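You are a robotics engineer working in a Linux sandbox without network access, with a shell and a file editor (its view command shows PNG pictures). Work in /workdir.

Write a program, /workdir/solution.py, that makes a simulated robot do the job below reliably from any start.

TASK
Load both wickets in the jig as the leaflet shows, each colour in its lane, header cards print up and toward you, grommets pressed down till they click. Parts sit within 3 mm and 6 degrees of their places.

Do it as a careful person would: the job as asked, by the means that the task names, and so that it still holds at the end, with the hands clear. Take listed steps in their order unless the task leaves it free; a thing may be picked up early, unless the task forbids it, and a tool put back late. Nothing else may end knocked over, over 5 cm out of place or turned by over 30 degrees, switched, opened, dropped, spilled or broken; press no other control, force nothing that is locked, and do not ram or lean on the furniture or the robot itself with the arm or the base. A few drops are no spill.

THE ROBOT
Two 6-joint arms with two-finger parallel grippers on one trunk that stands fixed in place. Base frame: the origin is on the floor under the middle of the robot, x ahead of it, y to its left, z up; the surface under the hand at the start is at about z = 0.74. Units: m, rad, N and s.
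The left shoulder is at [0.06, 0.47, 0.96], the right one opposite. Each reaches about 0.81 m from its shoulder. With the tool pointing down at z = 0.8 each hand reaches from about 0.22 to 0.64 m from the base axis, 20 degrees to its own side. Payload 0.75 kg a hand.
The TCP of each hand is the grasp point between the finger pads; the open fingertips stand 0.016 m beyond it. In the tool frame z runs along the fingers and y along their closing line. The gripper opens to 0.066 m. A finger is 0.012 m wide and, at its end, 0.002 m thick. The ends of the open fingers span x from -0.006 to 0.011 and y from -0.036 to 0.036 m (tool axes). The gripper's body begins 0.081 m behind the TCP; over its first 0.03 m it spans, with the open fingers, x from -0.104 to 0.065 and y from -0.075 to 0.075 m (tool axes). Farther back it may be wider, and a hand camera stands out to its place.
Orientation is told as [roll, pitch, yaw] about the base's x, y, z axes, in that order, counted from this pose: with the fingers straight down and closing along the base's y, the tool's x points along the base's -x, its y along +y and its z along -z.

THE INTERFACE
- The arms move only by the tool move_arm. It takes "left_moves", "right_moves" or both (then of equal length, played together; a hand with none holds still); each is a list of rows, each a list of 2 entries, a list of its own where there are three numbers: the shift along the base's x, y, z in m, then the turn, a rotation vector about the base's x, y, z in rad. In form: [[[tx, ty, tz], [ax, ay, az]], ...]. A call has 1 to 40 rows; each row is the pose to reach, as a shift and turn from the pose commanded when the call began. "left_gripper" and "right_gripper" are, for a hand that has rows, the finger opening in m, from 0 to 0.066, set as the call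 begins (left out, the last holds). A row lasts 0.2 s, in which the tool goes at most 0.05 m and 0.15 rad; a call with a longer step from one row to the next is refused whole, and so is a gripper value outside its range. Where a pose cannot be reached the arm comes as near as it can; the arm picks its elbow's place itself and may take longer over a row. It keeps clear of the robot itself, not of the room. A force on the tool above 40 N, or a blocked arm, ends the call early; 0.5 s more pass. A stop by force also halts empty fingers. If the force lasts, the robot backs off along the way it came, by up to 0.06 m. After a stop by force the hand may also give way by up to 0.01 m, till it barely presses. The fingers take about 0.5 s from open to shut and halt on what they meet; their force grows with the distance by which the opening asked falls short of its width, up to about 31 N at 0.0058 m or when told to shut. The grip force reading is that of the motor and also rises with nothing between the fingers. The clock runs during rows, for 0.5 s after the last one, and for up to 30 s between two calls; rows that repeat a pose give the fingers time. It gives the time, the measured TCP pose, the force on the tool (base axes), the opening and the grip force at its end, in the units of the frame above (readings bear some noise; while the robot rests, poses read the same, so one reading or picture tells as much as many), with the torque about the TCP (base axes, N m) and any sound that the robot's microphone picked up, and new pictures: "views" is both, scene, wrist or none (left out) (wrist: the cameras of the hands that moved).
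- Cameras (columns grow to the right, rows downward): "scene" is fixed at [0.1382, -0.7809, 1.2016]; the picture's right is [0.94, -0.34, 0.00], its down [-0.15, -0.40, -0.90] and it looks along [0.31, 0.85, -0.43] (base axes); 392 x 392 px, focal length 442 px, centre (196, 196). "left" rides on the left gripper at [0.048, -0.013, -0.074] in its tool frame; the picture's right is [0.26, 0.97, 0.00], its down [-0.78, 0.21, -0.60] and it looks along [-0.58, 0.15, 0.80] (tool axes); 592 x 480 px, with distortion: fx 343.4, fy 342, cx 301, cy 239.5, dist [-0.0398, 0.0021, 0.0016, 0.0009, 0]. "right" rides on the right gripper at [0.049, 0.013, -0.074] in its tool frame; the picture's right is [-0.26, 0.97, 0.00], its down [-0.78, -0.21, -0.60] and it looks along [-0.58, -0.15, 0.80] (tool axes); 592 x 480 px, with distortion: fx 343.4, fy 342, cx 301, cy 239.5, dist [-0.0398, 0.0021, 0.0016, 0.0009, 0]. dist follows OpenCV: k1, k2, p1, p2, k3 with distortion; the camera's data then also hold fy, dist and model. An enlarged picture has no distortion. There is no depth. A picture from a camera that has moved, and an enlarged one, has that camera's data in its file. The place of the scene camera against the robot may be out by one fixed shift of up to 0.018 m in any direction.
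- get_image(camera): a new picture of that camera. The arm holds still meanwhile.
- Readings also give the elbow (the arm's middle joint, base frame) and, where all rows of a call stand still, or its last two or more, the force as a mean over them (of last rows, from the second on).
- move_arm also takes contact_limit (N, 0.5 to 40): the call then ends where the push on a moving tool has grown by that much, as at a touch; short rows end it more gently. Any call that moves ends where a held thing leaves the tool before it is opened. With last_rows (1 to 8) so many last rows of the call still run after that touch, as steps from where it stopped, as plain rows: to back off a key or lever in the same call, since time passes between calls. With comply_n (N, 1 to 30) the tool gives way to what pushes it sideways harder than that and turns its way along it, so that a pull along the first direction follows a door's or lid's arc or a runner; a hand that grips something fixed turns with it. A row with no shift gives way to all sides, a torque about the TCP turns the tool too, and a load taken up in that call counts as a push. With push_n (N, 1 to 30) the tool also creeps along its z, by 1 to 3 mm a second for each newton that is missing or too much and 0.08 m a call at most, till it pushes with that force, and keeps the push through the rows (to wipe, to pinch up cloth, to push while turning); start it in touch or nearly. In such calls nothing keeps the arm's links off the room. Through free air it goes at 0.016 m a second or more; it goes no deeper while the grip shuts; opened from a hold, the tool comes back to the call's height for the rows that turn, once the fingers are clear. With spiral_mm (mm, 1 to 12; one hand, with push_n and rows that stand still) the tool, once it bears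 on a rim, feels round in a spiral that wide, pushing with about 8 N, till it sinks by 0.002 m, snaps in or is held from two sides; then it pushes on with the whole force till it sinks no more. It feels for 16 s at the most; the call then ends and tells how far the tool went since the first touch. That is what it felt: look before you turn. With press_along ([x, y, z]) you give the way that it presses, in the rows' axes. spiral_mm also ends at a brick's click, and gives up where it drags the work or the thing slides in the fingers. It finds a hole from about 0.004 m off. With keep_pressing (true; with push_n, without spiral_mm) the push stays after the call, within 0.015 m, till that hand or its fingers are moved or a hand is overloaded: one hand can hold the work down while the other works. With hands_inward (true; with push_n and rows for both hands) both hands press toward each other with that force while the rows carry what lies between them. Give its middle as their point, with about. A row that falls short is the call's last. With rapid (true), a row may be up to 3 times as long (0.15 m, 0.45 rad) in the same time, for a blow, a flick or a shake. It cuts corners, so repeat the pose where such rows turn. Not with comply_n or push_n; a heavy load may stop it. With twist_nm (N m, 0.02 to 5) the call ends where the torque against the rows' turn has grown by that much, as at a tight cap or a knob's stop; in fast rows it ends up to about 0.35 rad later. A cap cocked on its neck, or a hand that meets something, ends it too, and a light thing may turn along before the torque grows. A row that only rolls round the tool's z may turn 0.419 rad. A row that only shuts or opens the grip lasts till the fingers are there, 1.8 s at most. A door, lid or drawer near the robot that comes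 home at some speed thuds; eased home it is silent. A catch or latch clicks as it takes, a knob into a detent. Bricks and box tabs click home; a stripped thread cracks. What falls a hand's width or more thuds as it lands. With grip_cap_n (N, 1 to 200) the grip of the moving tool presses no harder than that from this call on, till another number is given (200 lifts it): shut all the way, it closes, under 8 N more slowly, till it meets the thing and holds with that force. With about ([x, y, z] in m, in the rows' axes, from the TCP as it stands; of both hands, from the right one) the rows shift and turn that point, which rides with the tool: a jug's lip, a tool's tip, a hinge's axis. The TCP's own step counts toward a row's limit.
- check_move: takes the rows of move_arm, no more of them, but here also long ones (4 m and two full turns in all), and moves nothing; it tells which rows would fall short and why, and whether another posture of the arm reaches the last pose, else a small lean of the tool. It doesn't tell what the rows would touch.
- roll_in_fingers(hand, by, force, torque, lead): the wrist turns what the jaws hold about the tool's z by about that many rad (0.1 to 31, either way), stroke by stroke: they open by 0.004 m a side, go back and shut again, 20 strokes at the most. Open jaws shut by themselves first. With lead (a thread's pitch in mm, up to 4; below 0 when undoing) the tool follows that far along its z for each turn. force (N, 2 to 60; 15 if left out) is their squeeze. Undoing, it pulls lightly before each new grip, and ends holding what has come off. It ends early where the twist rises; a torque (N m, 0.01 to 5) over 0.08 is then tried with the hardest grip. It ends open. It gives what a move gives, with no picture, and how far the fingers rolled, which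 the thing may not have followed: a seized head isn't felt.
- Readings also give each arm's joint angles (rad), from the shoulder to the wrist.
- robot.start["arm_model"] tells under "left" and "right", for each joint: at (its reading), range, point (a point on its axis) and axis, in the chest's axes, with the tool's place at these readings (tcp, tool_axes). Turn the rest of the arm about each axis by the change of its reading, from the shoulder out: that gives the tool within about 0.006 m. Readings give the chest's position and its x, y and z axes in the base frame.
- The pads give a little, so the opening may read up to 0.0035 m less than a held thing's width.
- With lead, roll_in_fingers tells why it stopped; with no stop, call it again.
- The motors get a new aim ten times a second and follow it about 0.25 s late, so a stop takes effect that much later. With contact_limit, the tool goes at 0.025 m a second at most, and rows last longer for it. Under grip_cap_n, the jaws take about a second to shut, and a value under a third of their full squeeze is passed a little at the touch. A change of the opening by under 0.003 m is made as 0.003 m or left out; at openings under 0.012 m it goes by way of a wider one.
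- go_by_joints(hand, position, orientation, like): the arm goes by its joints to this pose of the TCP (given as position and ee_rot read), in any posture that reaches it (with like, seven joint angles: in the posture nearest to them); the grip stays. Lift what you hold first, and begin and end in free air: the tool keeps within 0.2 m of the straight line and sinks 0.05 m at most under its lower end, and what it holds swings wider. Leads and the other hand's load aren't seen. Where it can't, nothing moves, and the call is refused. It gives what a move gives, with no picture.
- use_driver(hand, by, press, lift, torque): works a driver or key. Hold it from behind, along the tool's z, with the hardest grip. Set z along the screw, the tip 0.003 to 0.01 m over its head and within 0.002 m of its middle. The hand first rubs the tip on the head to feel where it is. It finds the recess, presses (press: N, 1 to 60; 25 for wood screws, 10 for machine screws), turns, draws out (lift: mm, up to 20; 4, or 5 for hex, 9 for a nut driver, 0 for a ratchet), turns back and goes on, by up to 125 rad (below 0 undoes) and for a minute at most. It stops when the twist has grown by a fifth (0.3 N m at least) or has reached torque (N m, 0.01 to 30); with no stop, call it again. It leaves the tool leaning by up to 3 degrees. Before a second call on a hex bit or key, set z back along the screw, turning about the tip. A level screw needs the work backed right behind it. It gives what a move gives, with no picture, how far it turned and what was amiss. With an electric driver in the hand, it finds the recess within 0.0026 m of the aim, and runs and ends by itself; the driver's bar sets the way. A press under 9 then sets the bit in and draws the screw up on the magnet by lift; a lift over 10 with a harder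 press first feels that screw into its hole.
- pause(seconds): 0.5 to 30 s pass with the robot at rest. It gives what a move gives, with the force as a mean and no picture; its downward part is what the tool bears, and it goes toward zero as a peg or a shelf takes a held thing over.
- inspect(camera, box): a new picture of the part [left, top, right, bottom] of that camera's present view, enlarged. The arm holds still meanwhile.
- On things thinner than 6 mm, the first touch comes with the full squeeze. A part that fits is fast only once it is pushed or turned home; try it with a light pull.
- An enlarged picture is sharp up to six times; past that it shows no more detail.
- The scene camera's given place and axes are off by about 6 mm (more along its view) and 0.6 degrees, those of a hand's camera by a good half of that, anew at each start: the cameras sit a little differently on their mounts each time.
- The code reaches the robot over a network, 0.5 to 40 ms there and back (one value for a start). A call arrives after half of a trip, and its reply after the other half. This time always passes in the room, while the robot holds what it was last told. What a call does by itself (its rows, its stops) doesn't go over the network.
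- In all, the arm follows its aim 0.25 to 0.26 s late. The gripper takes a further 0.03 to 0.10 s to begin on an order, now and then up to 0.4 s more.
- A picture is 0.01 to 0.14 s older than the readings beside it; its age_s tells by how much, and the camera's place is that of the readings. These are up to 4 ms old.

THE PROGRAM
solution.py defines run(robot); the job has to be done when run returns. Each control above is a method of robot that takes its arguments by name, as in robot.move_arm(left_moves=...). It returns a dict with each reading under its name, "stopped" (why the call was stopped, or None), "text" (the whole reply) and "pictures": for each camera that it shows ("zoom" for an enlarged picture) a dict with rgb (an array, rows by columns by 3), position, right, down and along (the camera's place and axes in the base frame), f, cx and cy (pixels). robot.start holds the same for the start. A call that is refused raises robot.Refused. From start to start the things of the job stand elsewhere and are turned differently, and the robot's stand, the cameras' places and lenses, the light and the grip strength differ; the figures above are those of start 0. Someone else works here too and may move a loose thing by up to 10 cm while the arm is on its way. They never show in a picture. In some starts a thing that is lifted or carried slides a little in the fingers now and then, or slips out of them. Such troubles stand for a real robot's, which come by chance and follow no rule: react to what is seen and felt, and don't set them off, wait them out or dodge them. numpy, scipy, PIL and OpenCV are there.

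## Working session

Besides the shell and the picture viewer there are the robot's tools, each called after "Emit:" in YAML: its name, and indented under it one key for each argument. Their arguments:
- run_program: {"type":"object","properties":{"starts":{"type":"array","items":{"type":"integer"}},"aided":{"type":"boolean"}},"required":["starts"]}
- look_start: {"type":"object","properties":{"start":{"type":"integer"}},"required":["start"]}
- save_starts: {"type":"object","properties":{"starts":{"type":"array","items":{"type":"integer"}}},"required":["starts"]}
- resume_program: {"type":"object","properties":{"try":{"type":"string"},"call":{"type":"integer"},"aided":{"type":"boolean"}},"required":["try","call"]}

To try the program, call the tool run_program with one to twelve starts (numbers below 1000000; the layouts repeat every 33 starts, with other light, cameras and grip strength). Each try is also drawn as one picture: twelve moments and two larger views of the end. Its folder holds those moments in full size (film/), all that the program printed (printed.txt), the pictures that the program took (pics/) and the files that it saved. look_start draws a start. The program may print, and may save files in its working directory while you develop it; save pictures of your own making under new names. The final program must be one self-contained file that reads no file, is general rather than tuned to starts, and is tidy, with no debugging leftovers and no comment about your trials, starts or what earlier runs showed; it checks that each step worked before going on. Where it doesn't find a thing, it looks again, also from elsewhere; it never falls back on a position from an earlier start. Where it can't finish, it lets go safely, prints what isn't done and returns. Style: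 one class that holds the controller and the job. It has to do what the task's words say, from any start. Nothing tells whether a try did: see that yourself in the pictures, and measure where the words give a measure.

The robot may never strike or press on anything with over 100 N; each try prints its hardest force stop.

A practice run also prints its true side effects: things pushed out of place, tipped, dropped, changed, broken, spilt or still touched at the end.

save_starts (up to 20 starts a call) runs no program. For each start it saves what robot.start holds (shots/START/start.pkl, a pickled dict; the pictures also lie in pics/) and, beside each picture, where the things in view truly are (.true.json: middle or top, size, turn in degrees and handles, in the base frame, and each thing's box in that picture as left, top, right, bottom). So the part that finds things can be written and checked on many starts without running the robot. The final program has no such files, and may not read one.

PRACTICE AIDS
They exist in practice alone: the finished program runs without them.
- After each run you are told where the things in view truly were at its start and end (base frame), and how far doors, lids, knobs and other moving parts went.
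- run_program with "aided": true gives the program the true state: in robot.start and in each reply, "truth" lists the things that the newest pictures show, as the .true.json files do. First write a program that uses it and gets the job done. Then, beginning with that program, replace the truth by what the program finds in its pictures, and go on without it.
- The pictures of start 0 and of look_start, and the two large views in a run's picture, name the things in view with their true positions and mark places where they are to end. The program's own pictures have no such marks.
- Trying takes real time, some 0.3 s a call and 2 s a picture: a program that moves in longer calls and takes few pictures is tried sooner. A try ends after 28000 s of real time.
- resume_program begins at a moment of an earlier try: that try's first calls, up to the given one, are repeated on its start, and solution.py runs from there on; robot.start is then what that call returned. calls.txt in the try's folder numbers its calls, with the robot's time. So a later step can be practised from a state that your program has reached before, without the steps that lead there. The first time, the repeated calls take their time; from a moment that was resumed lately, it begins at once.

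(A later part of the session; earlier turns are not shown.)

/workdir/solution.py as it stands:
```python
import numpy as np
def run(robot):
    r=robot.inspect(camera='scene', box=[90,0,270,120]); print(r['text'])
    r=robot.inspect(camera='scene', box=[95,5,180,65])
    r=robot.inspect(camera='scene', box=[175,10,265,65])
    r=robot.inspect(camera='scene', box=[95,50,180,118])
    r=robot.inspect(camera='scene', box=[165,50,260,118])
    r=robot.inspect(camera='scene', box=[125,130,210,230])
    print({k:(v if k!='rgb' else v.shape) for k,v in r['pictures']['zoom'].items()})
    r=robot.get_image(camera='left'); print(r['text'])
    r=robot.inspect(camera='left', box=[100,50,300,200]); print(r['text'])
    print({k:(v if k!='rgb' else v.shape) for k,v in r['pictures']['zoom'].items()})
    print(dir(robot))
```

Emit:
save_starts:
  starts: [20,21,22,23,24,25,26,27,28,29,30,31,32]

```text
shots/20: start.pkl, pics/000_scene.true.json, pics/000_right.true.json, pics/000_left.true.json
shots/21: start.pkl, pics/000_scene.true.json, pics/000_right.true.json, pics/000_left.true.json
shots/22: start.pkl, pics/000_scene.true.json, pics/000_right.true.json, pics/000_left.true.json
shots/23: start.pkl, pics/000_scene.true.json, pics/000_right.true.json, pics/000_left.true.json
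shots/24: start.pkl, pics/000_scene.true.json, pics/000_right.true.json, pics/000_left.true.json
shots/25: start.pkl, pics/000_scene.true.json, pics/000_right.true.json, pics/000_left.true.json
shots/26: start.pkl, pics/000_scene.true.json, pics/000_right.true.json, pics/000_left.true.json
shots/27: start.pkl, pics/000_scene.true.json, pics/000_right.true.json, pics/000_left.true.json
shots/28: start.pkl, pics/000_scene.true.json, pics/000_right.true.json, pics/000_left.true.json
shots/29: start.pkl, pics/000_scene.true.json, pics/000_right.true.json, pics/000_left.true.json
shots/30: start.pkl, pics/000_scene.true.json, pics/000_right.true.json, pics/000_left.true.json
shots/31: start.pkl, pics/000_scene.true.json, pics/000_right.true.json, pics/000_left.true.json
shots/32: start.pkl, pics/000_scene.true.json, pics/000_right.true.json, pics/000_left.true.json
```

```bash
cd /workdir; ls -R runs/003_start1; cat runs/003_start1/calls.txt; python3 -c "
import cv2,glob,numpy as np
fs=sorted(glob.glob('runs/003_start1/pics/*zoom*.png'));print(fs)
ims=[cv2.imread(f) for f in fs]; print([i.shape for i in ims])
ims=[cv2.resize(i,(784,784*i.shape[0]//i.shape[1]),interpolation=cv2.INTER_CUBIC) for i in ims[1:5]]
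H=max(i.shape[0] for i in ims)
ims=[cv2.copyMakeBorder(i,0,H-i.shape[0],0,0,0) for i in ims]
cv2.imwrite('dev/leaf.png',np.vstack([np.hstack(ims[:2]),np.hstack(ims[2:])]))
"
```

```text
runs/003_start1:
calls.txt
film
film.png
pics
printed.txt
solution.py

runs/003_start1/film:
00_0s.png
01_0s.png
02_0s.png
03_0s.png
04_0s.png
05_0s.png
06_0s.png
07_0s.png
08_0s.png
09_0s.png
10_0s.png
11_0s.png

runs/003_start1/pics:
000_left.json
000_left.png
000_right.json
000_right.png
000_scene.json
000_scene.png
001_zoom.json
001_zoom.png
002_zoom.json
002_zoom.png
003_zoom.json
003_zoom.png
004_zoom.json
004_zoom.png
005_zoom.json
005_zoom.png
006_zoom.json
006_zoom.png
007_left.json
007_left.png
008_zoom.json
008_zoom.png
1 0.0 s inspect
2 0.1 s inspect
3 0.1 s inspect
4 0.1 s inspect
5 0.1 s inspect
6 0.1 s inspect
7 0.2 s get_image
8 0.2 s inspect
['runs/003_start1/pics/001_zoom.png', 'runs/003_start1/pics/002_zoom.png', 'runs/003_start1/pics/003_zoom.png', 'runs/003_start1/pics/004_zoom.png', 'runs/003_start1/pics/005_zoom.png', 'runs/003_start1/pics/006_zoom.png', 'runs/003_start1/pics/008_zoom.png']
[(392, 392, 3), (392, 392, 3), (392, 392, 3), (392, 392, 3), (392, 392, 3), (392, 392, 3), (483, 592, 3)]
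```

View /workdir/dev/leaf.png

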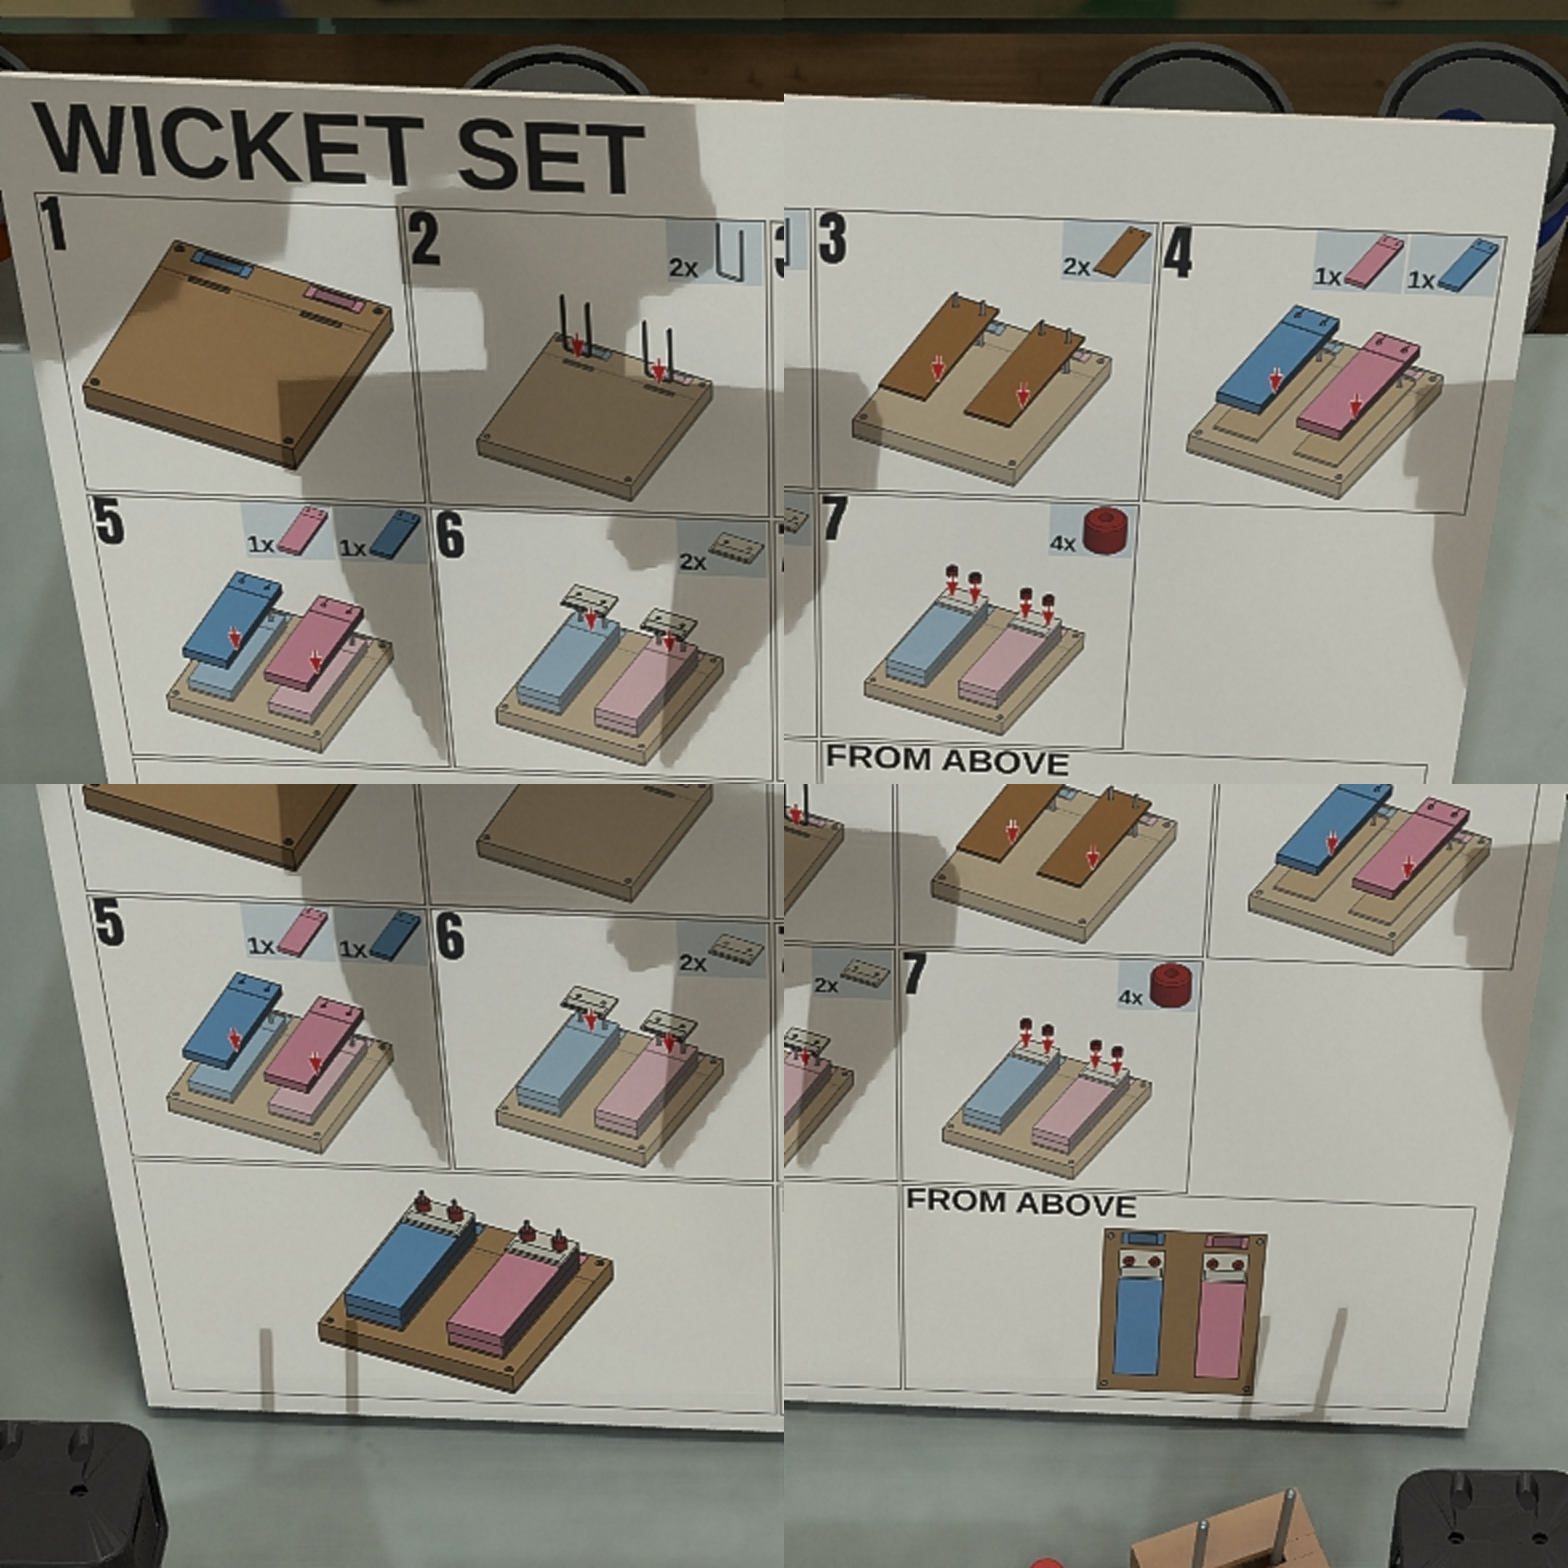

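View /workdir/runs/003_start1/pics/006_zoom.png

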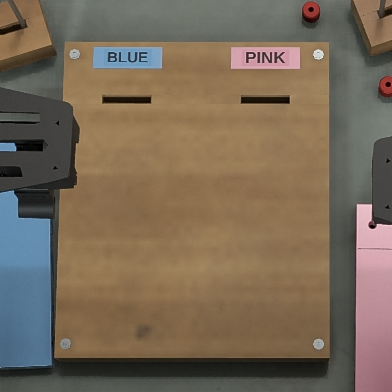

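View /workdir/runs/003_start1/film.png

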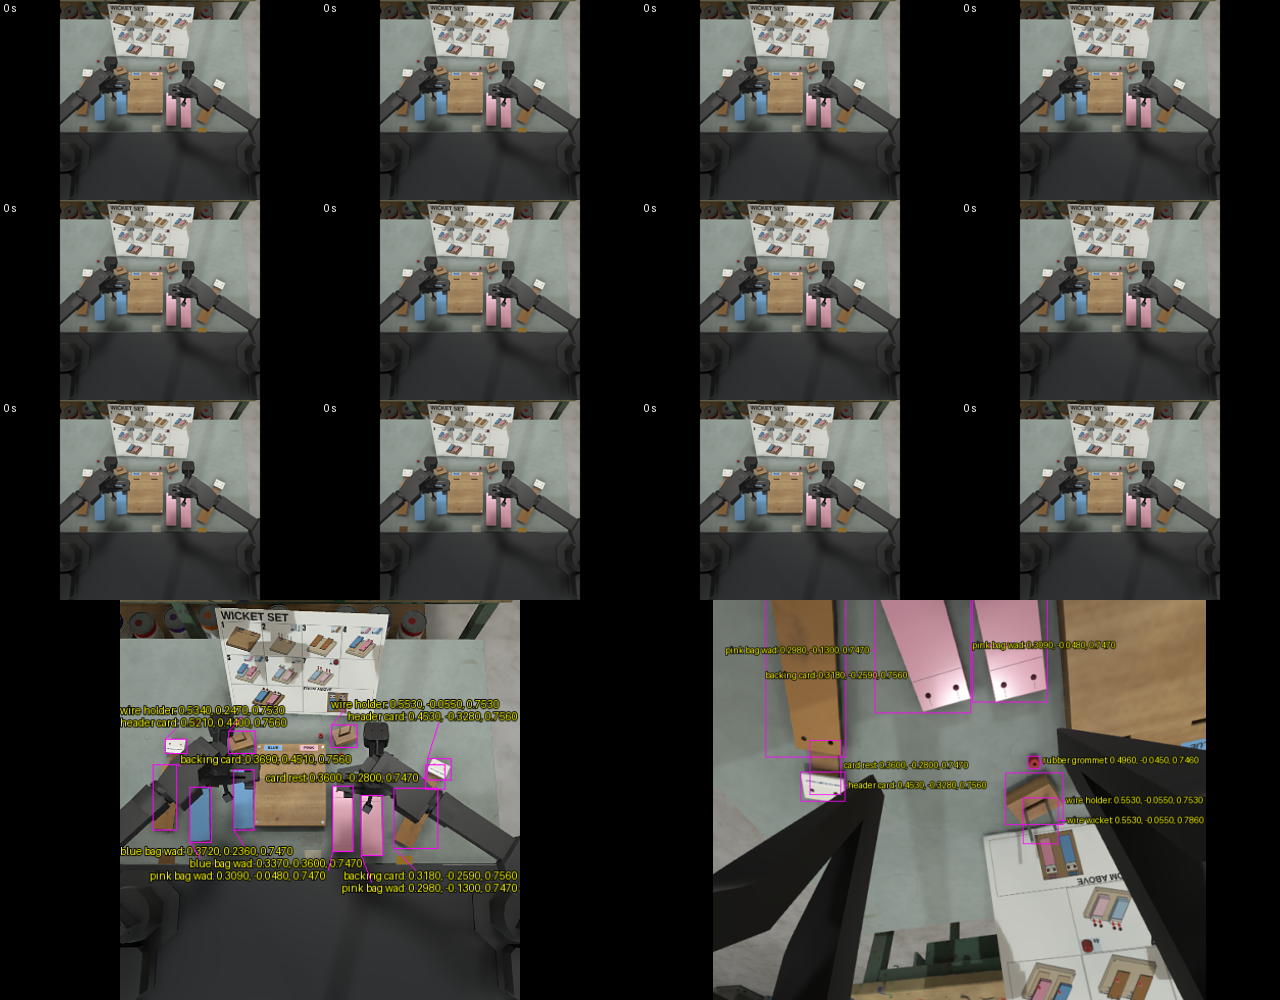

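```bash
cd /workdir; cat > dev/stats.py <<'E'
import json, numpy as np
names=set()
for s in range(33):
    T={}
    for c in ['scene','left','right']:
        for t in json.load(open(f'shots/{s}/pics/000_{c}.true.json'))['things']:
            T[(t['name'],tuple(t['centre']))]=t
    out=[]
    for n in ['wire wicket','backing card','header card','blue bag wad','pink bag wad','rubber grommet']:
        out.append(n.split()[0][:4]+':'+' '.join('(%d,%d%s)'%(t['centre'][0]*1000,t['centre'][1]*1000,'' if 'gro' in n else ',%d'%((t['yaw']+90+180)%360-180)) for k,t in T.items() if k[0]==n))
    print(s,' '.join(out))
    names|={(k[0],tuple(t['size']),tuple(t['foot_top_z']),t['tilt']) for k,t in T.items()}
for n in sorted(names): print(n)
E
python3 dev/stats.py
```

```text
0 wire:(467,214,-16) (487,-211,9) back:(345,386,-17) (368,-337,4) head:(490,341,-17) (520,-326,4) blue:(319,130,2) (308,257,9) pink:(329,-143,-8) (322,-247,7) rubb:(522,185) (652,-222) (498,-150)
1 wire:(534,247,18) (553,-55,20) back:(369,451,-4) (318,-259,-27) head:(521,440,-4) (453,-328,-27) blue:(372,236,3) (337,360,4) pink:(309,-48,-1) (298,-130,0) rubb:(599,387) (347,516) (496,-45)
2 wire:(487,237,0) back:(342,458,3) (323,-245,9) head:(494,467,3) (473,-221,9) blue:(585,117,-92) (282,279,22) pink:(343,-61,9) (328,-150,-1) rubb:(609,344) (658,-130) (565,-159)
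3 wire:(503,382,-31) (553,-7,11) back:(330,531,14) (418,-251,18) head:(477,567,14) (563,-204,18) blue:(356,308,-1) (349,386,3) pink:(310,-8,2) (369,-105,5) rubb:(585,220) (571,334) (256,56) (577,79)
4 wire:(469,63,-11) (454,-239,7) back:(348,245,0) (323,-445,13) head:(500,245,0) (471,-411,13) blue:(307,74,5) (342,170,2) pink:(309,-290,22) (596,-491,107) rubb:(529,152) (517,-318)
5 wire:(522,161,-23) (485,-228,-6) back:(350,383,-17) (407,-375,-16) head:(495,338,-17) (554,-416,-16) blue:(326,154,-4) (310,252,1) pink:(336,-175,6) (334,-257,1) rubb:(564,40) (619,231) (541,-283) (542,-193)
6 wire:(497,269,-3) (589,-57,18) back:(348,445,0) (329,-290,-5) head:(500,445,0) (480,-303,-5) blue:(291,265,-15) (309,369,-1) pink:(310,-72,3) (362,-151,1) rubb:(398,561) (489,500) (595,126) (574,-150)
7 wire:(608,182,10) (591,-99,11) back:(346,412,-2) (376,-288,-1) head:(498,406,-2) (528,-290,-1) blue:(420,208,-6) (421,305,-6) pink:(414,-118,-2) (449,-205,3) rubb:(603,344) (395,496) (592,-165) (495,-363)
8 wire:(553,186,6) (574,-158,-13) back:(388,317,18) (366,-371,-16) head:(533,363,18) (512,-413,-16) blue:(379,180,4) (415,472,-170) pink:(360,-142,-11) (476,-265,1) rubb:(609,-49) (672,282) (598,-289) (627,49)
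9 wire:(500,193,3) (538,-209,19) back:(430,306,0) (354,-440,14) head:(582,305,0) (501,-402,14) blue:(398,115,0) (359,206,-10) pink:(389,-220,-177) (379,-314,-1) rubb:(618,88) (546,61) (539,-329)
10 wire:(540,253,31) (578,-119,-8) back:(406,412,1) (388,-341,4) head:(558,414,1) (539,-330,4) blue:(345,206,-14) (362,309,-3) pink:(358,-131,1) (401,-215,3) rubb:(552,470) (632,-301)
11 wire:(590,179,12) back:(449,428,9) (348,-295,0) head:(599,453,9) (500,-295,0) blue:(337,224,-174) (332,319,1) pink:(363,-129,-2) (374,-217,0) rubb:(551,293) (621,27) (482,-357)
12 wire:(568,196,-33) (614,-189,-2) back:(463,360,4) (398,-345,0) head:(615,372,4) (550,-345,0) blue:(378,155,-16) (422,255,1) pink:(402,-151,-16) (418,-264,-2) rubb:(460,434) (544,-420) (599,-120)
13 wire:(515,308,-28) back:(342,484,-3) (348,-195,0) head:(494,475,-3) (500,-195,0) blue:(329,304,-2) (341,400,-1) pink:(380,-17,174) (368,-112,-3) rubb:(469,372) (344,557) (349,-270) (489,-83)
14 wire:(579,366,-9) (560,9,-6) back:(406,481,-9) (452,-184,4) head:(556,458,-9) (604,-174,4) blue:(403,305,-1) (380,386,5) pink:(415,-12,-7) (414,-98,1) rubb:(525,312) (289,-128) (619,50)
15 wire:(540,186,29) (507,-226,12) back:(344,397,-9) (480,-351,-7) head:(494,373,-9) (631,-369,-7) blue:(344,152,-16) (351,263,6) pink:(313,-164,-6) (365,-261,2) rubb:(547,114) (703,316) (621,-96) (576,-180)
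16 wire:(484,156,29) (634,-117,-25) back:(524,347,-2) (386,-351,2) head:(676,342,-2) (538,-346,2) blue:(371,202,78) (549,459,-168) pink:(350,-169,-9) (399,-268,-2) rubb:(626,-22) (645,118) (600,-295) (431,-435)
17 wire:(536,250,7) back:(403,479,-6) (354,-244,3) head:(554,462,-6) (506,-235,3) blue:(343,281,-3) (295,368,-4) pink:(369,-62,0) (310,-142,-4) rubb:(571,361) (318,-361) (631,-98)
18 wire:(589,222,-18) (552,-109,-14) back:(364,446,-1) (472,-270,5) head:(516,445,-1) (623,-256,5) blue:(296,274,-2) (440,352,179) pink:(372,-63,-169) (337,-169,3) rubb:(378,506) (300,549) (498,-197)
19 wire:(484,152,-20) (548,-256,-3) back:(314,282,1) (409,-386,-3) head:(466,285,1) (560,-393,-3) blue:(337,120,-175) (338,204,-1) pink:(360,-184,2) (320,-289,-7) rubb:(323,347) (519,304) (426,-464) (593,-15)
20 wire:(562,149,8) (502,-217,-9) back:(355,308,-6) (341,-409,-11) head:(506,293,-6) (490,-439,-11) blue:(340,110,-3) (409,212,4) pink:(317,-223,2) (359,-309,7) rubb:(564,46) (570,9)
21 wire:(555,306,-16) (574,-59,2) back:(354,540,-9) (481,-206,7) head:(504,517,-9) (632,-188,7) blue:(393,301,-11) (346,411,-6) pink:(403,14,-6) (425,-89,-14) rubb:(572,386) (609,411) (586,211) (431,-291)
22 wire:(572,256,12) (623,-86,24) back:(396,458,-2) (398,-245,0) head:(548,453,-2) (550,-245,0) blue:(408,236,-4) (385,350,165) pink:(400,-58,8) (431,-161,4) rubb:(538,323) (463,516) (642,-328)
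23 wire:(523,208,14) (562,-152,15) back:(398,395,0) (374,-294,4) head:(550,395,0) (526,-283,4) blue:(355,192,-9) (369,309,2) pink:(385,-86,-3) (389,-195,13) rubb:(587,311) (587,-86) (597,-226)
24 wire:(538,314,-27) (448,-53,-2) back:(313,467,5) (379,-280,3) head:(465,480,5) (530,-272,3) blue:(339,274,4) (346,364,6) pink:(297,-45,-1) (347,-144,2) rubb:(553,120) (578,-209) (470,-123)
25 wire:(491,-282,31) back:(370,336,7) (298,-411,-3) head:(521,355,7) (450,-419,-3) blue:(305,88,-5) (381,187,-10) pink:(334,-218,5) (450,-506,179) rubb:(498,107) (549,-24) (521,-413)
26 wire:(518,191,-19) (528,-143,-9) back:(438,399,3) (312,-332,-13) head:(590,408,3) (460,-367,-13) blue:(375,213,169) (368,313,-1) pink:(307,-92,-3) (376,-172,0) rubb:(548,334) (321,471) (247,116) (590,-169)
27 wire:(534,319,32) back:(303,454,-5) (367,-259,-4) head:(454,441,-5) (519,-268,-4) blue:(305,269,2) (343,357,4) pink:(330,-65,11) (347,-169,-2) rubb:(551,104) (626,-170) (351,-328)
28 wire:(562,247,5) (547,-92,11) back:(290,453,2) (348,-245,0) head:(442,458,2) (500,-245,0) blue:(296,255,5) (417,370,0) pink:(335,-61,-4) (351,-167,-4) rubb:(587,393) (615,-250) (237,-280)
29 wire:(595,194,20) back:(347,447,4) (311,-272,-3) head:(499,456,4) (463,-279,-3) blue:(339,246,-11) (328,348,3) pink:(376,-56,-5) (316,-156,8) rubb:(561,86) (467,-337) (519,-256)
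30 wire:(523,255,18) (558,-70,-6) back:(364,487,-13) (383,-240,4) head:(512,454,-13) (535,-230,4) blue:(360,243,9) (405,355,1) pink:(416,-53,2) (389,-148,-2) rubb:(577,272) (542,-338) (395,-325)
31 wire:(601,227,8) (617,-3,14) back:(353,457,8) (378,-257,-11) head:(504,478,8) (527,-287,-11) blue:(368,256,4) (329,358,6) pink:(328,-57,6) (323,-163,2) rubb:(429,573) (454,343) (586,124) (466,-112)
32 wire:(583,371,15) (583,-62,-1) back:(407,521,-5) (383,-194,0) head:(535,-195,0) blue:(286,254,86) (405,405,3) pink:(377,-307,-25) (406,-95,14) rubb:(481,323) (617,300) (499,-307) (610,90)
('backing card', (0.056, 0.186, 0.004), (0.754, 0.758), 0)
('blue bag wad', (0.056, 0.186, 0.014), (0.74, 0.754), 0)
('card rest', (0.036, 0.26, 0.014), (0.74, 0.754), 0)
('header card', (0.056, 0.042, 0.004), (0.754, 0.758), 0)
('leaflet', (0.42, 0.193, 0.265), (0.74, 1.005), 0)
('pink bag wad', (0.056, 0.186, 0.014), (0.74, 0.754), 0)
('rubber grommet', (0.014, 0.013, 0.012), (0.74, 0.752), 0)
('wire holder', (0.064, 0.044, 0.026), (0.74, 0.766), 0)
('wire wicket', (0.036, 0.004, 0.082), (0.745, 0.827), 0)
```

```bash
cd /workdir; cat > dev/exp_head.py <<'E'
import numpy as np, pickle, time
from scipy.spatial.transform import Rotation as Rot
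R0=np.diag([-1.,1,-1])
LOG=[]
def rd(r,h):
    return np.array(r[h+'_position']), Rot.from_euler('xyz',r[h+'_ee_rot']).as_matrix()
def keep(tag,r,**k):
    d={a:b for a,b in r.items() if a not in('text',)}
    d['tag']=tag; d.update(k); LOG.append(d)
def dump(n='log.pkl'):
    pickle.dump(LOG,open(n,'wb'))
class X:
    def __init__(s,robot):
        s.robot=robot; s.r=robot.start; keep('start',s.r)
        s.cmd={h:[rd(s.r,h)[0],np.eye(3)] for h in('left','right')}
    def go(s,h,p,rpy=None,tag='go',hold=0,v=0.04,w=0.12,R=None,**k):
        p0,Ra=s.cmd[h]
        Rb=R if R is not None else (Ra if rpy is None else Rot.from_euler('xyz',np.radians(rpy)).as_matrix())
        d=np.array(p)-p0; rv=Rot.from_matrix(Rb@Ra.T).as_rotvec()
        n=max(1,int(np.ceil(max(np.linalg.norm(d)/v,np.linalg.norm(rv)/w))))
        rows=[[list(map(float,d*(i+1)/n)),list(map(float,rv*(i+1)/n))] for i in range(n)]
        rows+=[rows[-1]]*hold
        s.r=s.robot.move_arm(**{h+'_moves':rows},**k)
        s.cmd[h]=[np.array(p,float),Rb]
        keep(tag,s.r,hand=h,cp=np.array(p,float),cR=Rb)
        if s.r['stopped']: print(tag,'STOP',s.r['stopped'])
        return s.r
E
cat dev/exp_head.py > solution.py; cat >> solution.py <<'E'
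def run(robot):
    x=X(robot); t=time.time()
    x.go('right',[0.33,-0.30,1.0])
    h='left'
    r=x.go(h,[0.36,0.15,0.90],hold=2); print(r['text'])
    p=np.array([0.36,0.15,0.90])
    for ax in range(3):
        for k in list(range(1,9))+list(range(7,-9,-1))+list(range(-7,1)):
            q=p.copy(); q[ax]+=k*0.0015
            x.go(h,q,tag='step%d'%ax)
    print('t',time.time()-t)
    rng=np.random.default_rng(0)
    for i in range(36):
        pitch=rng.uniform(-30,15)
        q=[rng.uniform(0.28,0.40)+0.002*max(0,-pitch),rng.uniform(0.04,0.16),rng.uniform(0.87,0.97)]
        x.go(h,q,[rng.uniform(-12,12),pitch,rng.uniform(-25,25)],tag='view',hold=2,views='wrist')
    print('t',time.time()-t)
    print(x.r['text'])
    dump()
E
```

```text
(no output)
```

Emit:
run_program:
  starts: [1]
  aided: true

```text
start 1: the program ran to its end; ended at 142 s after 134 calls; force stops 0; side effects: none; picture: runs/005_start1/film.png
truly, at the start (base frame, m): wire wicket middle [0.534, 0.247, 0.786], turned -72.0 degrees; backing card middle [0.369, 0.451, 0.756], turned -94.0 degrees; blue bag wad middle [0.372, 0.236, 0.747], turned -87.0 degrees; blue bag wad middle [0.337, 0.36, 0.747], turned -86.0 degrees; header card middle [0.521, 0.44, 0.756], turned -94.0 degrees; wire wicket middle [0.553, -0.055, 0.786], turned -70.0 degrees; backing card middle [0.318, -0.259, 0.756], turned -117.0 degrees; pink bag wad middle [0.309, -0.048, 0.747], turned -91.0 degrees; pink bag wad middle [0.298, -0.13, 0.747], turned -90.0 degrees; header card middle [0.453, -0.328, 0.756], turned -117.0 degrees; rubber grommet middle [0.599, 0.387, 0.746], turned -29.0 degrees; rubber grommet middle [0.347, 0.516, 0.746], turned -39.0 degrees; rubber grommet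 middle [0.496, -0.045, 0.746], turned -155.0 degrees; wire holder middle [0.534, 0.247, 0.753], turned -72.0 degrees; card rest middle [0.36, -0.28, 0.747], turned -117.0 degrees; wire holder middle [0.553, -0.055, 0.753], turned -70.0 degrees
truly, at the end (base frame, m): wire wicket middle [0.534, 0.247, 0.786], turned -72.0 degrees; backing card middle [0.369, 0.451, 0.756], turned -94.0 degrees; blue bag wad middle [0.372, 0.236, 0.747], turned -87.0 degrees; blue bag wad middle [0.337, 0.36, 0.747], turned -86.0 degrees; header card middle [0.521, 0.44, 0.756], turned -94.0 degrees; wire wicket middle [0.553, -0.055, 0.786], turned -70.0 degrees; backing card middle [0.318, -0.259, 0.756], turned -117.0 degrees; pink bag wad middle [0.309, -0.048, 0.747], turned -91.0 degrees; pink bag wad middle [0.298, -0.13, 0.747], turned -90.0 degrees; header card middle [0.453, -0.328, 0.756], turned -117.0 degrees; rubber grommet middle [0.556, 0.014, 0.746], turned -151.0 degrees; rubber grommet middle [0.496, -0.045, 0.746], turned -155.0 degrees; card rest middle [0.36, -0.28, 0.747], turned -117.0 degrees; wire holder middle [0.553, -0.055, 0.753], turned -70.0 degrees; wire holder middle [0.534, 0.247, 0.753], turned -72.0 degrees; leaflet middle [0.722, 0.063, 0.873], turned -92.0 degrees
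time_s: 3.3
left_position: [0.3563, 0.1537, 0.8991]
left_ee_rot: [0.016, 0.014, -0.003]
left_wrist_force: [-4.9, 5.1, -0.1]
left_mean force: [-4.17, 4.34, -0.18]
left_ft_torque: [0.06, 0.16, 0.0]
left_gripper_width: 0.0659
left_grip_force: 0.1
left_joint angles: [0.817, 0.365, 0.0, 1.618, 0.0, 1.18, 0.813]
left_elbow: [0.171, 0.3509, 1.219]
right_position: [0.3309, -0.2988, 1.0015]
right_ee_rot: [-0.007, 0.014, 0.004]
right_wrist_force: [4.6, 3.8, 0.1]
right_mean force: [4.49, 2.51, 0.68]
right_ft_torque: [-0.03, 0.11, 0.01]
right_gripper_width: 0.0659
right_grip_force: 0.0
right_joint angles: [0.564, -0.096, 0.0, 1.88, 0.002, 1.375, 0.559]
right_elbow: [0.0862, -0.454, 1.2641]
left joints allow a turn about the tool's z of: [3.84, -2.094]
chest position: [0.0, 0.0001, 0.9599]
chest axes: [[1.0, 0.0, 0.0], [0.0, 1.0, 0.0], [0.0, 0.0, 1.0]]
t 20.726808071136475
t 55.70658898353577
time_s: 141.8
left_position: [0.3688, 0.0624, 0.941]
left_ee_rot: [-0.202, -0.435, -0.121]
left_wrist_force: [-2.2, 3.3, 0.7]
left_mean force: [-2.99, 4.79, -0.25]
left_ft_torque: [0.16, 0.0, 0.03]
left_gripper_width: 0.0659
left_grip_force: 0.1
left_joint angles: [0.995, 0.307, 0.0, 1.637, -0.271, 0.778, 0.983]
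left_elbow: [0.14, 0.3459, 1.2281]
right_position: [0.3296, -0.3005, 1.0034]
right_ee_rot: [-0.003, 0.01, 0.004]
right_wrist_force: [-0.2, 0.2, 0.2]
right_mean force: [0.01, -0.01, -0.12]
right_ft_torque: [0.01, 0.0, 0.02]
right_gripper_width: 0.0659
right_grip_force: 0.1
right_joint angles: [0.56, -0.106, 0.0, 1.883, 0.003, 1.375, 0.555]
right_elbow: [0.0833, -0.4558, 1.2652]
left joints allow a turn about the tool's z of: [4.014, -2.094]
chest position: [0.0, 0.0001, 0.9599]
chest axes: [[1.0, 0.0, 0.0], [0.0, 1.0, 0.0], [0.0, 0.0, 1.0]]
```

```bash
cd /workdir; ls runs/005_start1 | head; cat > dev/a1.py <<'E'
import pickle, numpy as np, cv2
np.set_printoptions(precision=1,suppress=True,linewidth=200)
L=pickle.load(open('runs/005_start1/log.pkl','rb'))
for d in L:
    if d['tag'].startswith('step') and d['tag']!='step1':
        print(d['tag'], round(d['time_s'],1),(d['cp']-[.36,.15,.9])*1000,(np.array(d['left_position'])-[.36,.15,.9])*1000,np.array(d['left_ee_rot'])*1000,d['left_joint angles'],d['left_wrist_force'])
V=[d for d in L if d['tag']=='view']
ims=[cv2.resize(d['pictures']['left']['rgb'],(394,320),interpolation=cv2.INTER_AREA) for d in V[:12]]
cv2.imwrite('dev/t.png',np.vstack([np.hstack(ims[i*4:i*4+4]) for i in range(3)])[:,:,::-1])
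print(V[0].keys())
E
python3 dev/a1.py
```

```text
calls.txt
film
film.png
log.pkl
pics
printed.txt
solution.py
step0 4.0 [1.5 0.  0. ] [-2.7  2.8 -1.2] [14. 14. -3.] [0.817, 0.37, 0.0, 1.613, 0.0, 1.18, 0.813] [-4.4, 4.6, 0.5]
step0 4.7 [3. 0. 0.] [-1.2  1.9 -0.4] [12. 10. -2.] [0.817, 0.372, 0.0, 1.607, 0.0, 1.18, 0.813] [-4.7, 3.5, -0.9]
step0 5.5 [4.5 0.  0. ] [ 0.2  1.6 -0.8] [10. 10. -2.] [0.815, 0.375, 0.0, 1.602, 0.0, 1.18, 0.812] [-4.7, 3.7, -0.5]
step0 6.2 [6. 0. 0.] [ 2.9  2.1 -0.6] [10.  9. -2.] [0.81, 0.377, 0.0, 1.597, 0.0, 1.182, 0.808] [-3.7, 5.5, -0.6]
step0 6.9 [7.5 0.  0. ] [ 4.2  1.5 -0.9] [10. 10. -2.] [0.808, 0.382, 0.0, 1.59, 0.0, 1.183, 0.805] [-5.5, 4.8, -0.4]
step0 7.6 [9. 0. 0.] [ 5.8  1.1 -0.7] [10.  9. -2.] [0.806, 0.386, 0.0, 1.583, 0.0, 1.187, 0.803] [-5.1, 5.2, -1.1]
step0 8.3 [10.5  0.   0. ] [ 7.3  1.1 -0.1] [10.  9. -2.] [0.805, 0.387, 0.0, 1.578, 0.0, 1.189, 0.801] [-6.0, 5.3, -0.9]
step0 9.1 [12.  0.  0.] [8.9 1.2 0.5] [10.  9. -2.] [0.801, 0.391, 0.0, 1.573, 0.0, 1.192, 0.799] [-4.6, 6.1, -0.5]
step0 9.8 [10.5  0.   0. ] [9.1 1.2 0.1] [10.  9. -2.] [0.801, 0.391, 0.0, 1.571, 0.0, 1.192, 0.798] [-1.8, 2.3, -0.6]
step0 10.5 [9. 0. 0.] [9.1 1.2 0.1] [10.  9. -2.] [0.801, 0.391, 0.0, 1.571, 0.0, 1.192, 0.798] [1.1, -1.8, 0.9]
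step0 11.3 [7.5 0.  0. ] [8.6 0.8 0. ] [10.  9. -2.] [0.803, 0.391, 0.0, 1.573, 0.0, 1.192, 0.799] [2.2, -2.5, 0.3]
step0 12.0 [6. 0. 0.] [8.  0.3 0. ] [10.  9. -2.] [0.805, 0.391, 0.0, 1.573, 0.0, 1.192, 0.801] [2.8, -3.2, 1.6]
step0 12.7 [4.5 0.  0. ] [ 5.5  0.8 -2.5] [14. 12. -2.] [0.808, 0.391, 0.0, 1.58, 0.0, 1.189, 0.805] [4.7, -3.9, 0.0]
step0 13.4 [3. 0. 0.] [ 3.4  1.3 -4.1] [17. 16. -2.] [0.81, 0.391, 0.0, 1.587, 0.0, 1.187, 0.808] [4.4, -5.7, 0.2]
step0 14.4 [1.5 0.  0. ] [ 1.6  2.1 -6.6] [21. 19. -2.] [0.812, 0.391, 0.0, 1.595, 0.002, 1.183, 0.81] [5.5, -5.2, -0.8]
step0 15.1 [0. 0. 0.] [ 0.7  2.  -6.7] [19. 21.  0.] [0.812, 0.391, 0.0, 1.597, 0.003, 1.182, 0.81] [6.4, -6.7, -0.2]
step0 15.8 [-1.5  0.   0. ] [-1.1  2.5 -7.5] [19. 23. -3.] [0.815, 0.387, 0.0, 1.606, 0.003, 1.178, 0.81] [5.0, -6.6, -1.3]
step0 16.5 [-3.  0.  0.] [-3.   2.8 -7. ] [19. 23. -2.] [0.817, 0.382, 0.0, 1.613, 0.003, 1.178, 0.812] [4.9, -5.3, -0.2]
step0 17.4 [-4.5  0.   0. ] [-3.9  2.2 -6.6] [19. 23. -2.] [0.819, 0.38, 0.0, 1.613, 0.003, 1.178, 0.815] [5.4, -5.6, -0.7]
step0 18.1 [-6.  0.  0.] [-6.1  3.1 -6.1] [19. 23. -2.] [0.822, 0.374, 0.0, 1.623, 0.003, 1.175, 0.817] [5.3, -6.0, -1.7]
step0 18.8 [-7.5  0.   0. ] [-8.   3.  -6.5] [19. 23. -2.] [0.826, 0.37, 0.0, 1.63, 0.003, 1.171, 0.82] [5.7, -5.6, -1.1]
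step0 19.5 [-9.  0.  0.] [-9.   2.1 -6.5] [19. 23. -2.] [0.827, 0.37, 0.0, 1.63, 0.003, 1.171, 0.824] [5.8, -6.5, -0.7]
step0 20.3 [-10.5   0.    0. ] [-10.9   2.1  -6.3] [19. 21. -2.] [0.831, 0.367, 0.0, 1.637, 0.003, 1.168, 0.826] [5.9, -5.9, -1.4]
step0 21.0 [-12.   0.   0.] [-11.5   2.5  -6.2] [19. 21. -2.] [0.833, 0.365, 0.0, 1.639, 0.003, 1.168, 0.827] [5.2, -5.9, -0.2]
step0 21.7 [-10.5   0.    0. ] [-11.6   2.5  -6.2] [19. 21. -2.] [0.833, 0.363, 0.0, 1.639, 0.003, 1.168, 0.827] [4.3, -4.6, -1.5]
step0 22.4 [-9.  0.  0.] [-11.6   2.5  -6.1] [19. 21. -2.] [0.833, 0.363, 0.0, 1.639, 0.003, 1.168, 0.827] [1.4, -1.0, -2.2]
step0 23.2 [-7.5  0.   0. ] [-11.1   2.9  -5.9] [17. 21. -2.] [0.831, 0.363, 0.0, 1.639, 0.003, 1.168, 0.826] [-0.4, 1.1, -2.2]
step0 23.9 [-6.  0.  0.] [-9.5  2.5 -4.8] [15. 19. -2.] [0.829, 0.363, 0.0, 1.635, 0.003, 1.168, 0.824] [-2.9, 2.9, -1.5]
step0 24.6 [-4.5  0.   0. ] [-8.3  1.7 -3.4] [12. 16. -2.] [0.827, 0.363, 0.0, 1.63, 0.003, 1.168, 0.822] [-3.4, 3.0, -2.6]
step0 25.4 [-3.  0.  0.] [-6.1  2.4 -2.5] [11. 14. -2.] [0.822, 0.363, 0.0, 1.627, 0.003, 1.171, 0.819] [-3.4, 3.9, -1.1]
step0 26.1 [-1.5  0.   0. ] [-4.5  1.8 -0.3] [ 7. 12. -2.] [0.82, 0.363, 0.0, 1.618, 0.003, 1.175, 0.817] [-4.9, 5.0, -0.8]
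step0 26.8 [0. 0. 0.] [-3.2  1.6  0.5] [ 7. 10. -2.] [0.819, 0.363, 0.0, 1.616, 0.003, 1.176, 0.815] [-5.3, 4.2, -1.0]
step2 50.8 [0.  0.  1.5] [-1.1  0.3 -6.4] [17. 23. -2.] [0.817, 0.389, 0.0, 1.599, 0.005, 1.182, 0.813] [4.1, -5.1, -1.5]
step2 51.5 [0. 0. 3.] [-1.6  0.7 -6.2] [19. 25. -2.] [0.817, 0.389, 0.0, 1.599, 0.005, 1.185, 0.813] [2.1, -2.9, -3.2]
step2 52.2 [0.  0.  4.5] [-1.8  0.8 -5.1] [19. 25. -2.] [0.817, 0.386, 0.0, 1.599, 0.005, 1.189, 0.813] [2.2, -2.8, -3.5]
step2 52.9 [0. 0. 6.] [-2.   1.2 -3.8] [19. 25. -2.] [0.817, 0.384, 0.0, 1.599, 0.005, 1.19, 0.813] [3.4, -2.9, -2.2]
step2 53.7 [0.  0.  7.5] [-2.4  2.4 -3. ] [23. 28. -2.] [0.817, 0.382, 0.0, 1.599, 0.005, 1.197, 0.812] [0.9, -1.3, -4.0]
step2 54.4 [0. 0. 9.] [-2.7  2.6 -2.7] [25. 28. -2.] [0.815, 0.382, 0.0, 1.599, 0.005, 1.201, 0.812] [1.0, -0.3, -3.5]
step2 55.1 [ 0.   0.  10.5] [-2.9  2.9 -0.1] [23. 28. -2.] [0.815, 0.377, 0.0, 1.597, 0.005, 1.204, 0.812] [1.1, -1.6, -3.2]
step2 55.8 [ 0.  0. 12.] [-3.6  3.6  0.9] [26. 30. -2.] [0.815, 0.375, 0.0, 1.597, 0.005, 1.21, 0.812] [1.0, -0.5, -3.7]
step2 56.6 [ 0.   0.  10.5] [-3.4  3.5  1.3] [24. 30. -2.] [0.815, 0.374, 0.0, 1.595, 0.005, 1.21, 0.812] [-1.0, -0.1, -2.3]
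step2 57.3 [0. 0. 9.] [-3.   3.3  1.3] [23. 28. -2.] [0.815, 0.374, 0.0, 1.595, 0.005, 1.208, 0.812] [0.7, -0.2, -0.8]
step2 58.0 [0.  0.  7.5] [-2.7  3.   1.5] [21. 26. -2.] [0.815, 0.374, 0.0, 1.595, 0.005, 1.208, 0.812] [-0.8, 1.5, -1.7]
step2 58.8 [0. 0. 6.] [-1.7  1.7  1.6] [16. 21. -2.] [0.815, 0.374, 0.0, 1.595, 0.005, 1.201, 0.812] [3.2, -1.6, -0.9]
step2 59.5 [0.  0.  4.5] [-1.5  1.5  1.6] [16. 21. -2.] [0.815, 0.374, 0.0, 1.595, 0.005, 1.199, 0.812] [0.3, -0.3, -0.5]
step2 60.2 [0. 0. 3.] [-0.8  0.6  1.7] [10. 16. -2.] [0.815, 0.374, 0.0, 1.595, 0.005, 1.192, 0.812] [2.4, -2.0, 0.7]
step2 60.9 [0.  0.  1.5] [-0.4  0.1  1.6] [ 9. 14. -2.] [0.815, 0.374, 0.0, 1.595, 0.005, 1.189, 0.812] [3.1, -1.7, 1.5]
step2 61.6 [0. 0. 0.] [0.2 0.  1.2] [ 5. 10. -2.] [0.815, 0.374, 0.0, 1.597, 0.005, 1.183, 0.812] [2.4, -3.1, 3.1]
step2 62.4 [ 0.   0.  -1.5] [0.2 0.  0.9] [ 5. 10. -2.] [0.815, 0.374, 0.0, 1.599, 0.005, 1.182, 0.812] [3.0, -3.0, 2.3]
step2 63.1 [ 0.  0. -3.] [ 0.1 -0.2 -0.3] [ 4.  9. -2.] [0.815, 0.374, 0.0, 1.602, 0.005, 1.175, 0.812] [1.8, -1.7, 2.5]
step2 63.8 [ 0.   0.  -4.5] [-0.4 -0.1 -1.8] [ 4.  9. -2.] [0.815, 0.374, 0.0, 1.607, 0.005, 1.171, 0.812] [2.2, -2.2, 2.4]
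step2 64.5 [ 0.  0. -6.] [-0.2 -0.3 -2.3] [ 2.  7. -2.] [0.815, 0.374, 0.0, 1.609, 0.005, 1.166, 0.812] [1.1, -2.2, 2.4]
step2 65.3 [ 0.   0.  -7.5] [ 0.2 -0.5 -2.6] [ 0.  5. -1.] [0.815, 0.374, 0.0, 1.609, 0.005, 1.162, 0.812] [0.8, -1.3, 2.1]
step2 66.0 [ 0.  0. -9.] [ 0.4 -0.7 -3.8] [ 0.  5. -1.] [0.815, 0.377, 0.0, 1.609, 0.005, 1.159, 0.812] [1.1, -1.7, 2.3]
step2 66.7 [  0.    0.  -10.5] [ 0.2 -0.4 -5.4] [ 0.  5. -1.] [0.815, 0.377, 0.0, 1.614, 0.005, 1.154, 0.812] [0.2, -1.2, 2.4]
step2 67.5 [  0.   0. -12.] [-0.3  0.  -7.1] [ 0.  5. -1.] [0.815, 0.379, 0.0, 1.618, 0.005, 1.148, 0.812] [1.1, -0.8, 2.5]
step2 68.2 [  0.    0.  -10.5] [-0.1  0.3 -8.1] [ 1.  7. -2.] [0.815, 0.38, 0.0, 1.62, 0.005, 1.148, 0.812] [-0.5, 0.2, 1.1]
step2 68.9 [ 0.  0. -9.] [-0.5  0.7 -8.1] [ 3.  9. -2.] [0.815, 0.38, 0.0, 1.62, 0.005, 1.15, 0.812] [-1.8, 1.5, 0.0]
step2 69.6 [ 0.   0.  -7.5] [-0.8  0.8 -8.3] [ 3. 10. -2.] [0.815, 0.38, 0.0, 1.62, 0.005, 1.152, 0.812] [-0.9, 0.1, -0.7]
step2 70.4 [ 0.  0. -6.] [-1.7  1.6 -8.2] [ 9. 14. -2.] [0.815, 0.38, 0.0, 1.62, 0.005, 1.159, 0.812] [-1.8, 1.9, -0.9]
step2 71.1 [ 0.   0.  -4.5] [-2.2  2.1 -8.1] [11. 16. -2.] [0.815, 0.38, 0.0, 1.618, 0.005, 1.162, 0.812] [-2.8, 3.2, -1.5]
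step2 71.8 [ 0.  0. -3.] [-2.6  2.8 -7.9] [16. 21. -2.] [0.815, 0.38, 0.0, 1.618, 0.005, 1.168, 0.812] [-2.6, 2.9, -1.9]
step2 72.5 [ 0.   0.  -1.5] [-2.9  3.2 -7.6] [17. 23. -2.] [0.815, 0.38, 0.0, 1.618, 0.005, 1.171, 0.812] [-2.4, 3.0, -2.1]
step2 73.3 [0. 0. 0.] [-3.4  3.5 -7.4] [19. 24. -2.] [0.815, 0.38, 0.0, 1.616, 0.005, 1.175, 0.812] [-1.9, 1.6, -2.9]
dict_keys(['stopped', 'time_s', 'left_position', 'left_ee_rot', 'left_wrist_force', 'left_mean force', 'left_ft_torque', 'left_gripper_width', 'left_grip_force', 'left_joint angles', 'left_elbow', 'right_position', 'right_ee_rot', 'right_wrist_force', 'right_mean force', 'right_ft_torque', 'right_gripper_width', 'right_grip_force', 'right_joint angles', 'right_elbow', "left joints allow a turn about the tool's z of", 'chest position', 'chest axes', 'truth', 'pictures', 'tag', 'hand', 'cp', 'cR'])
```

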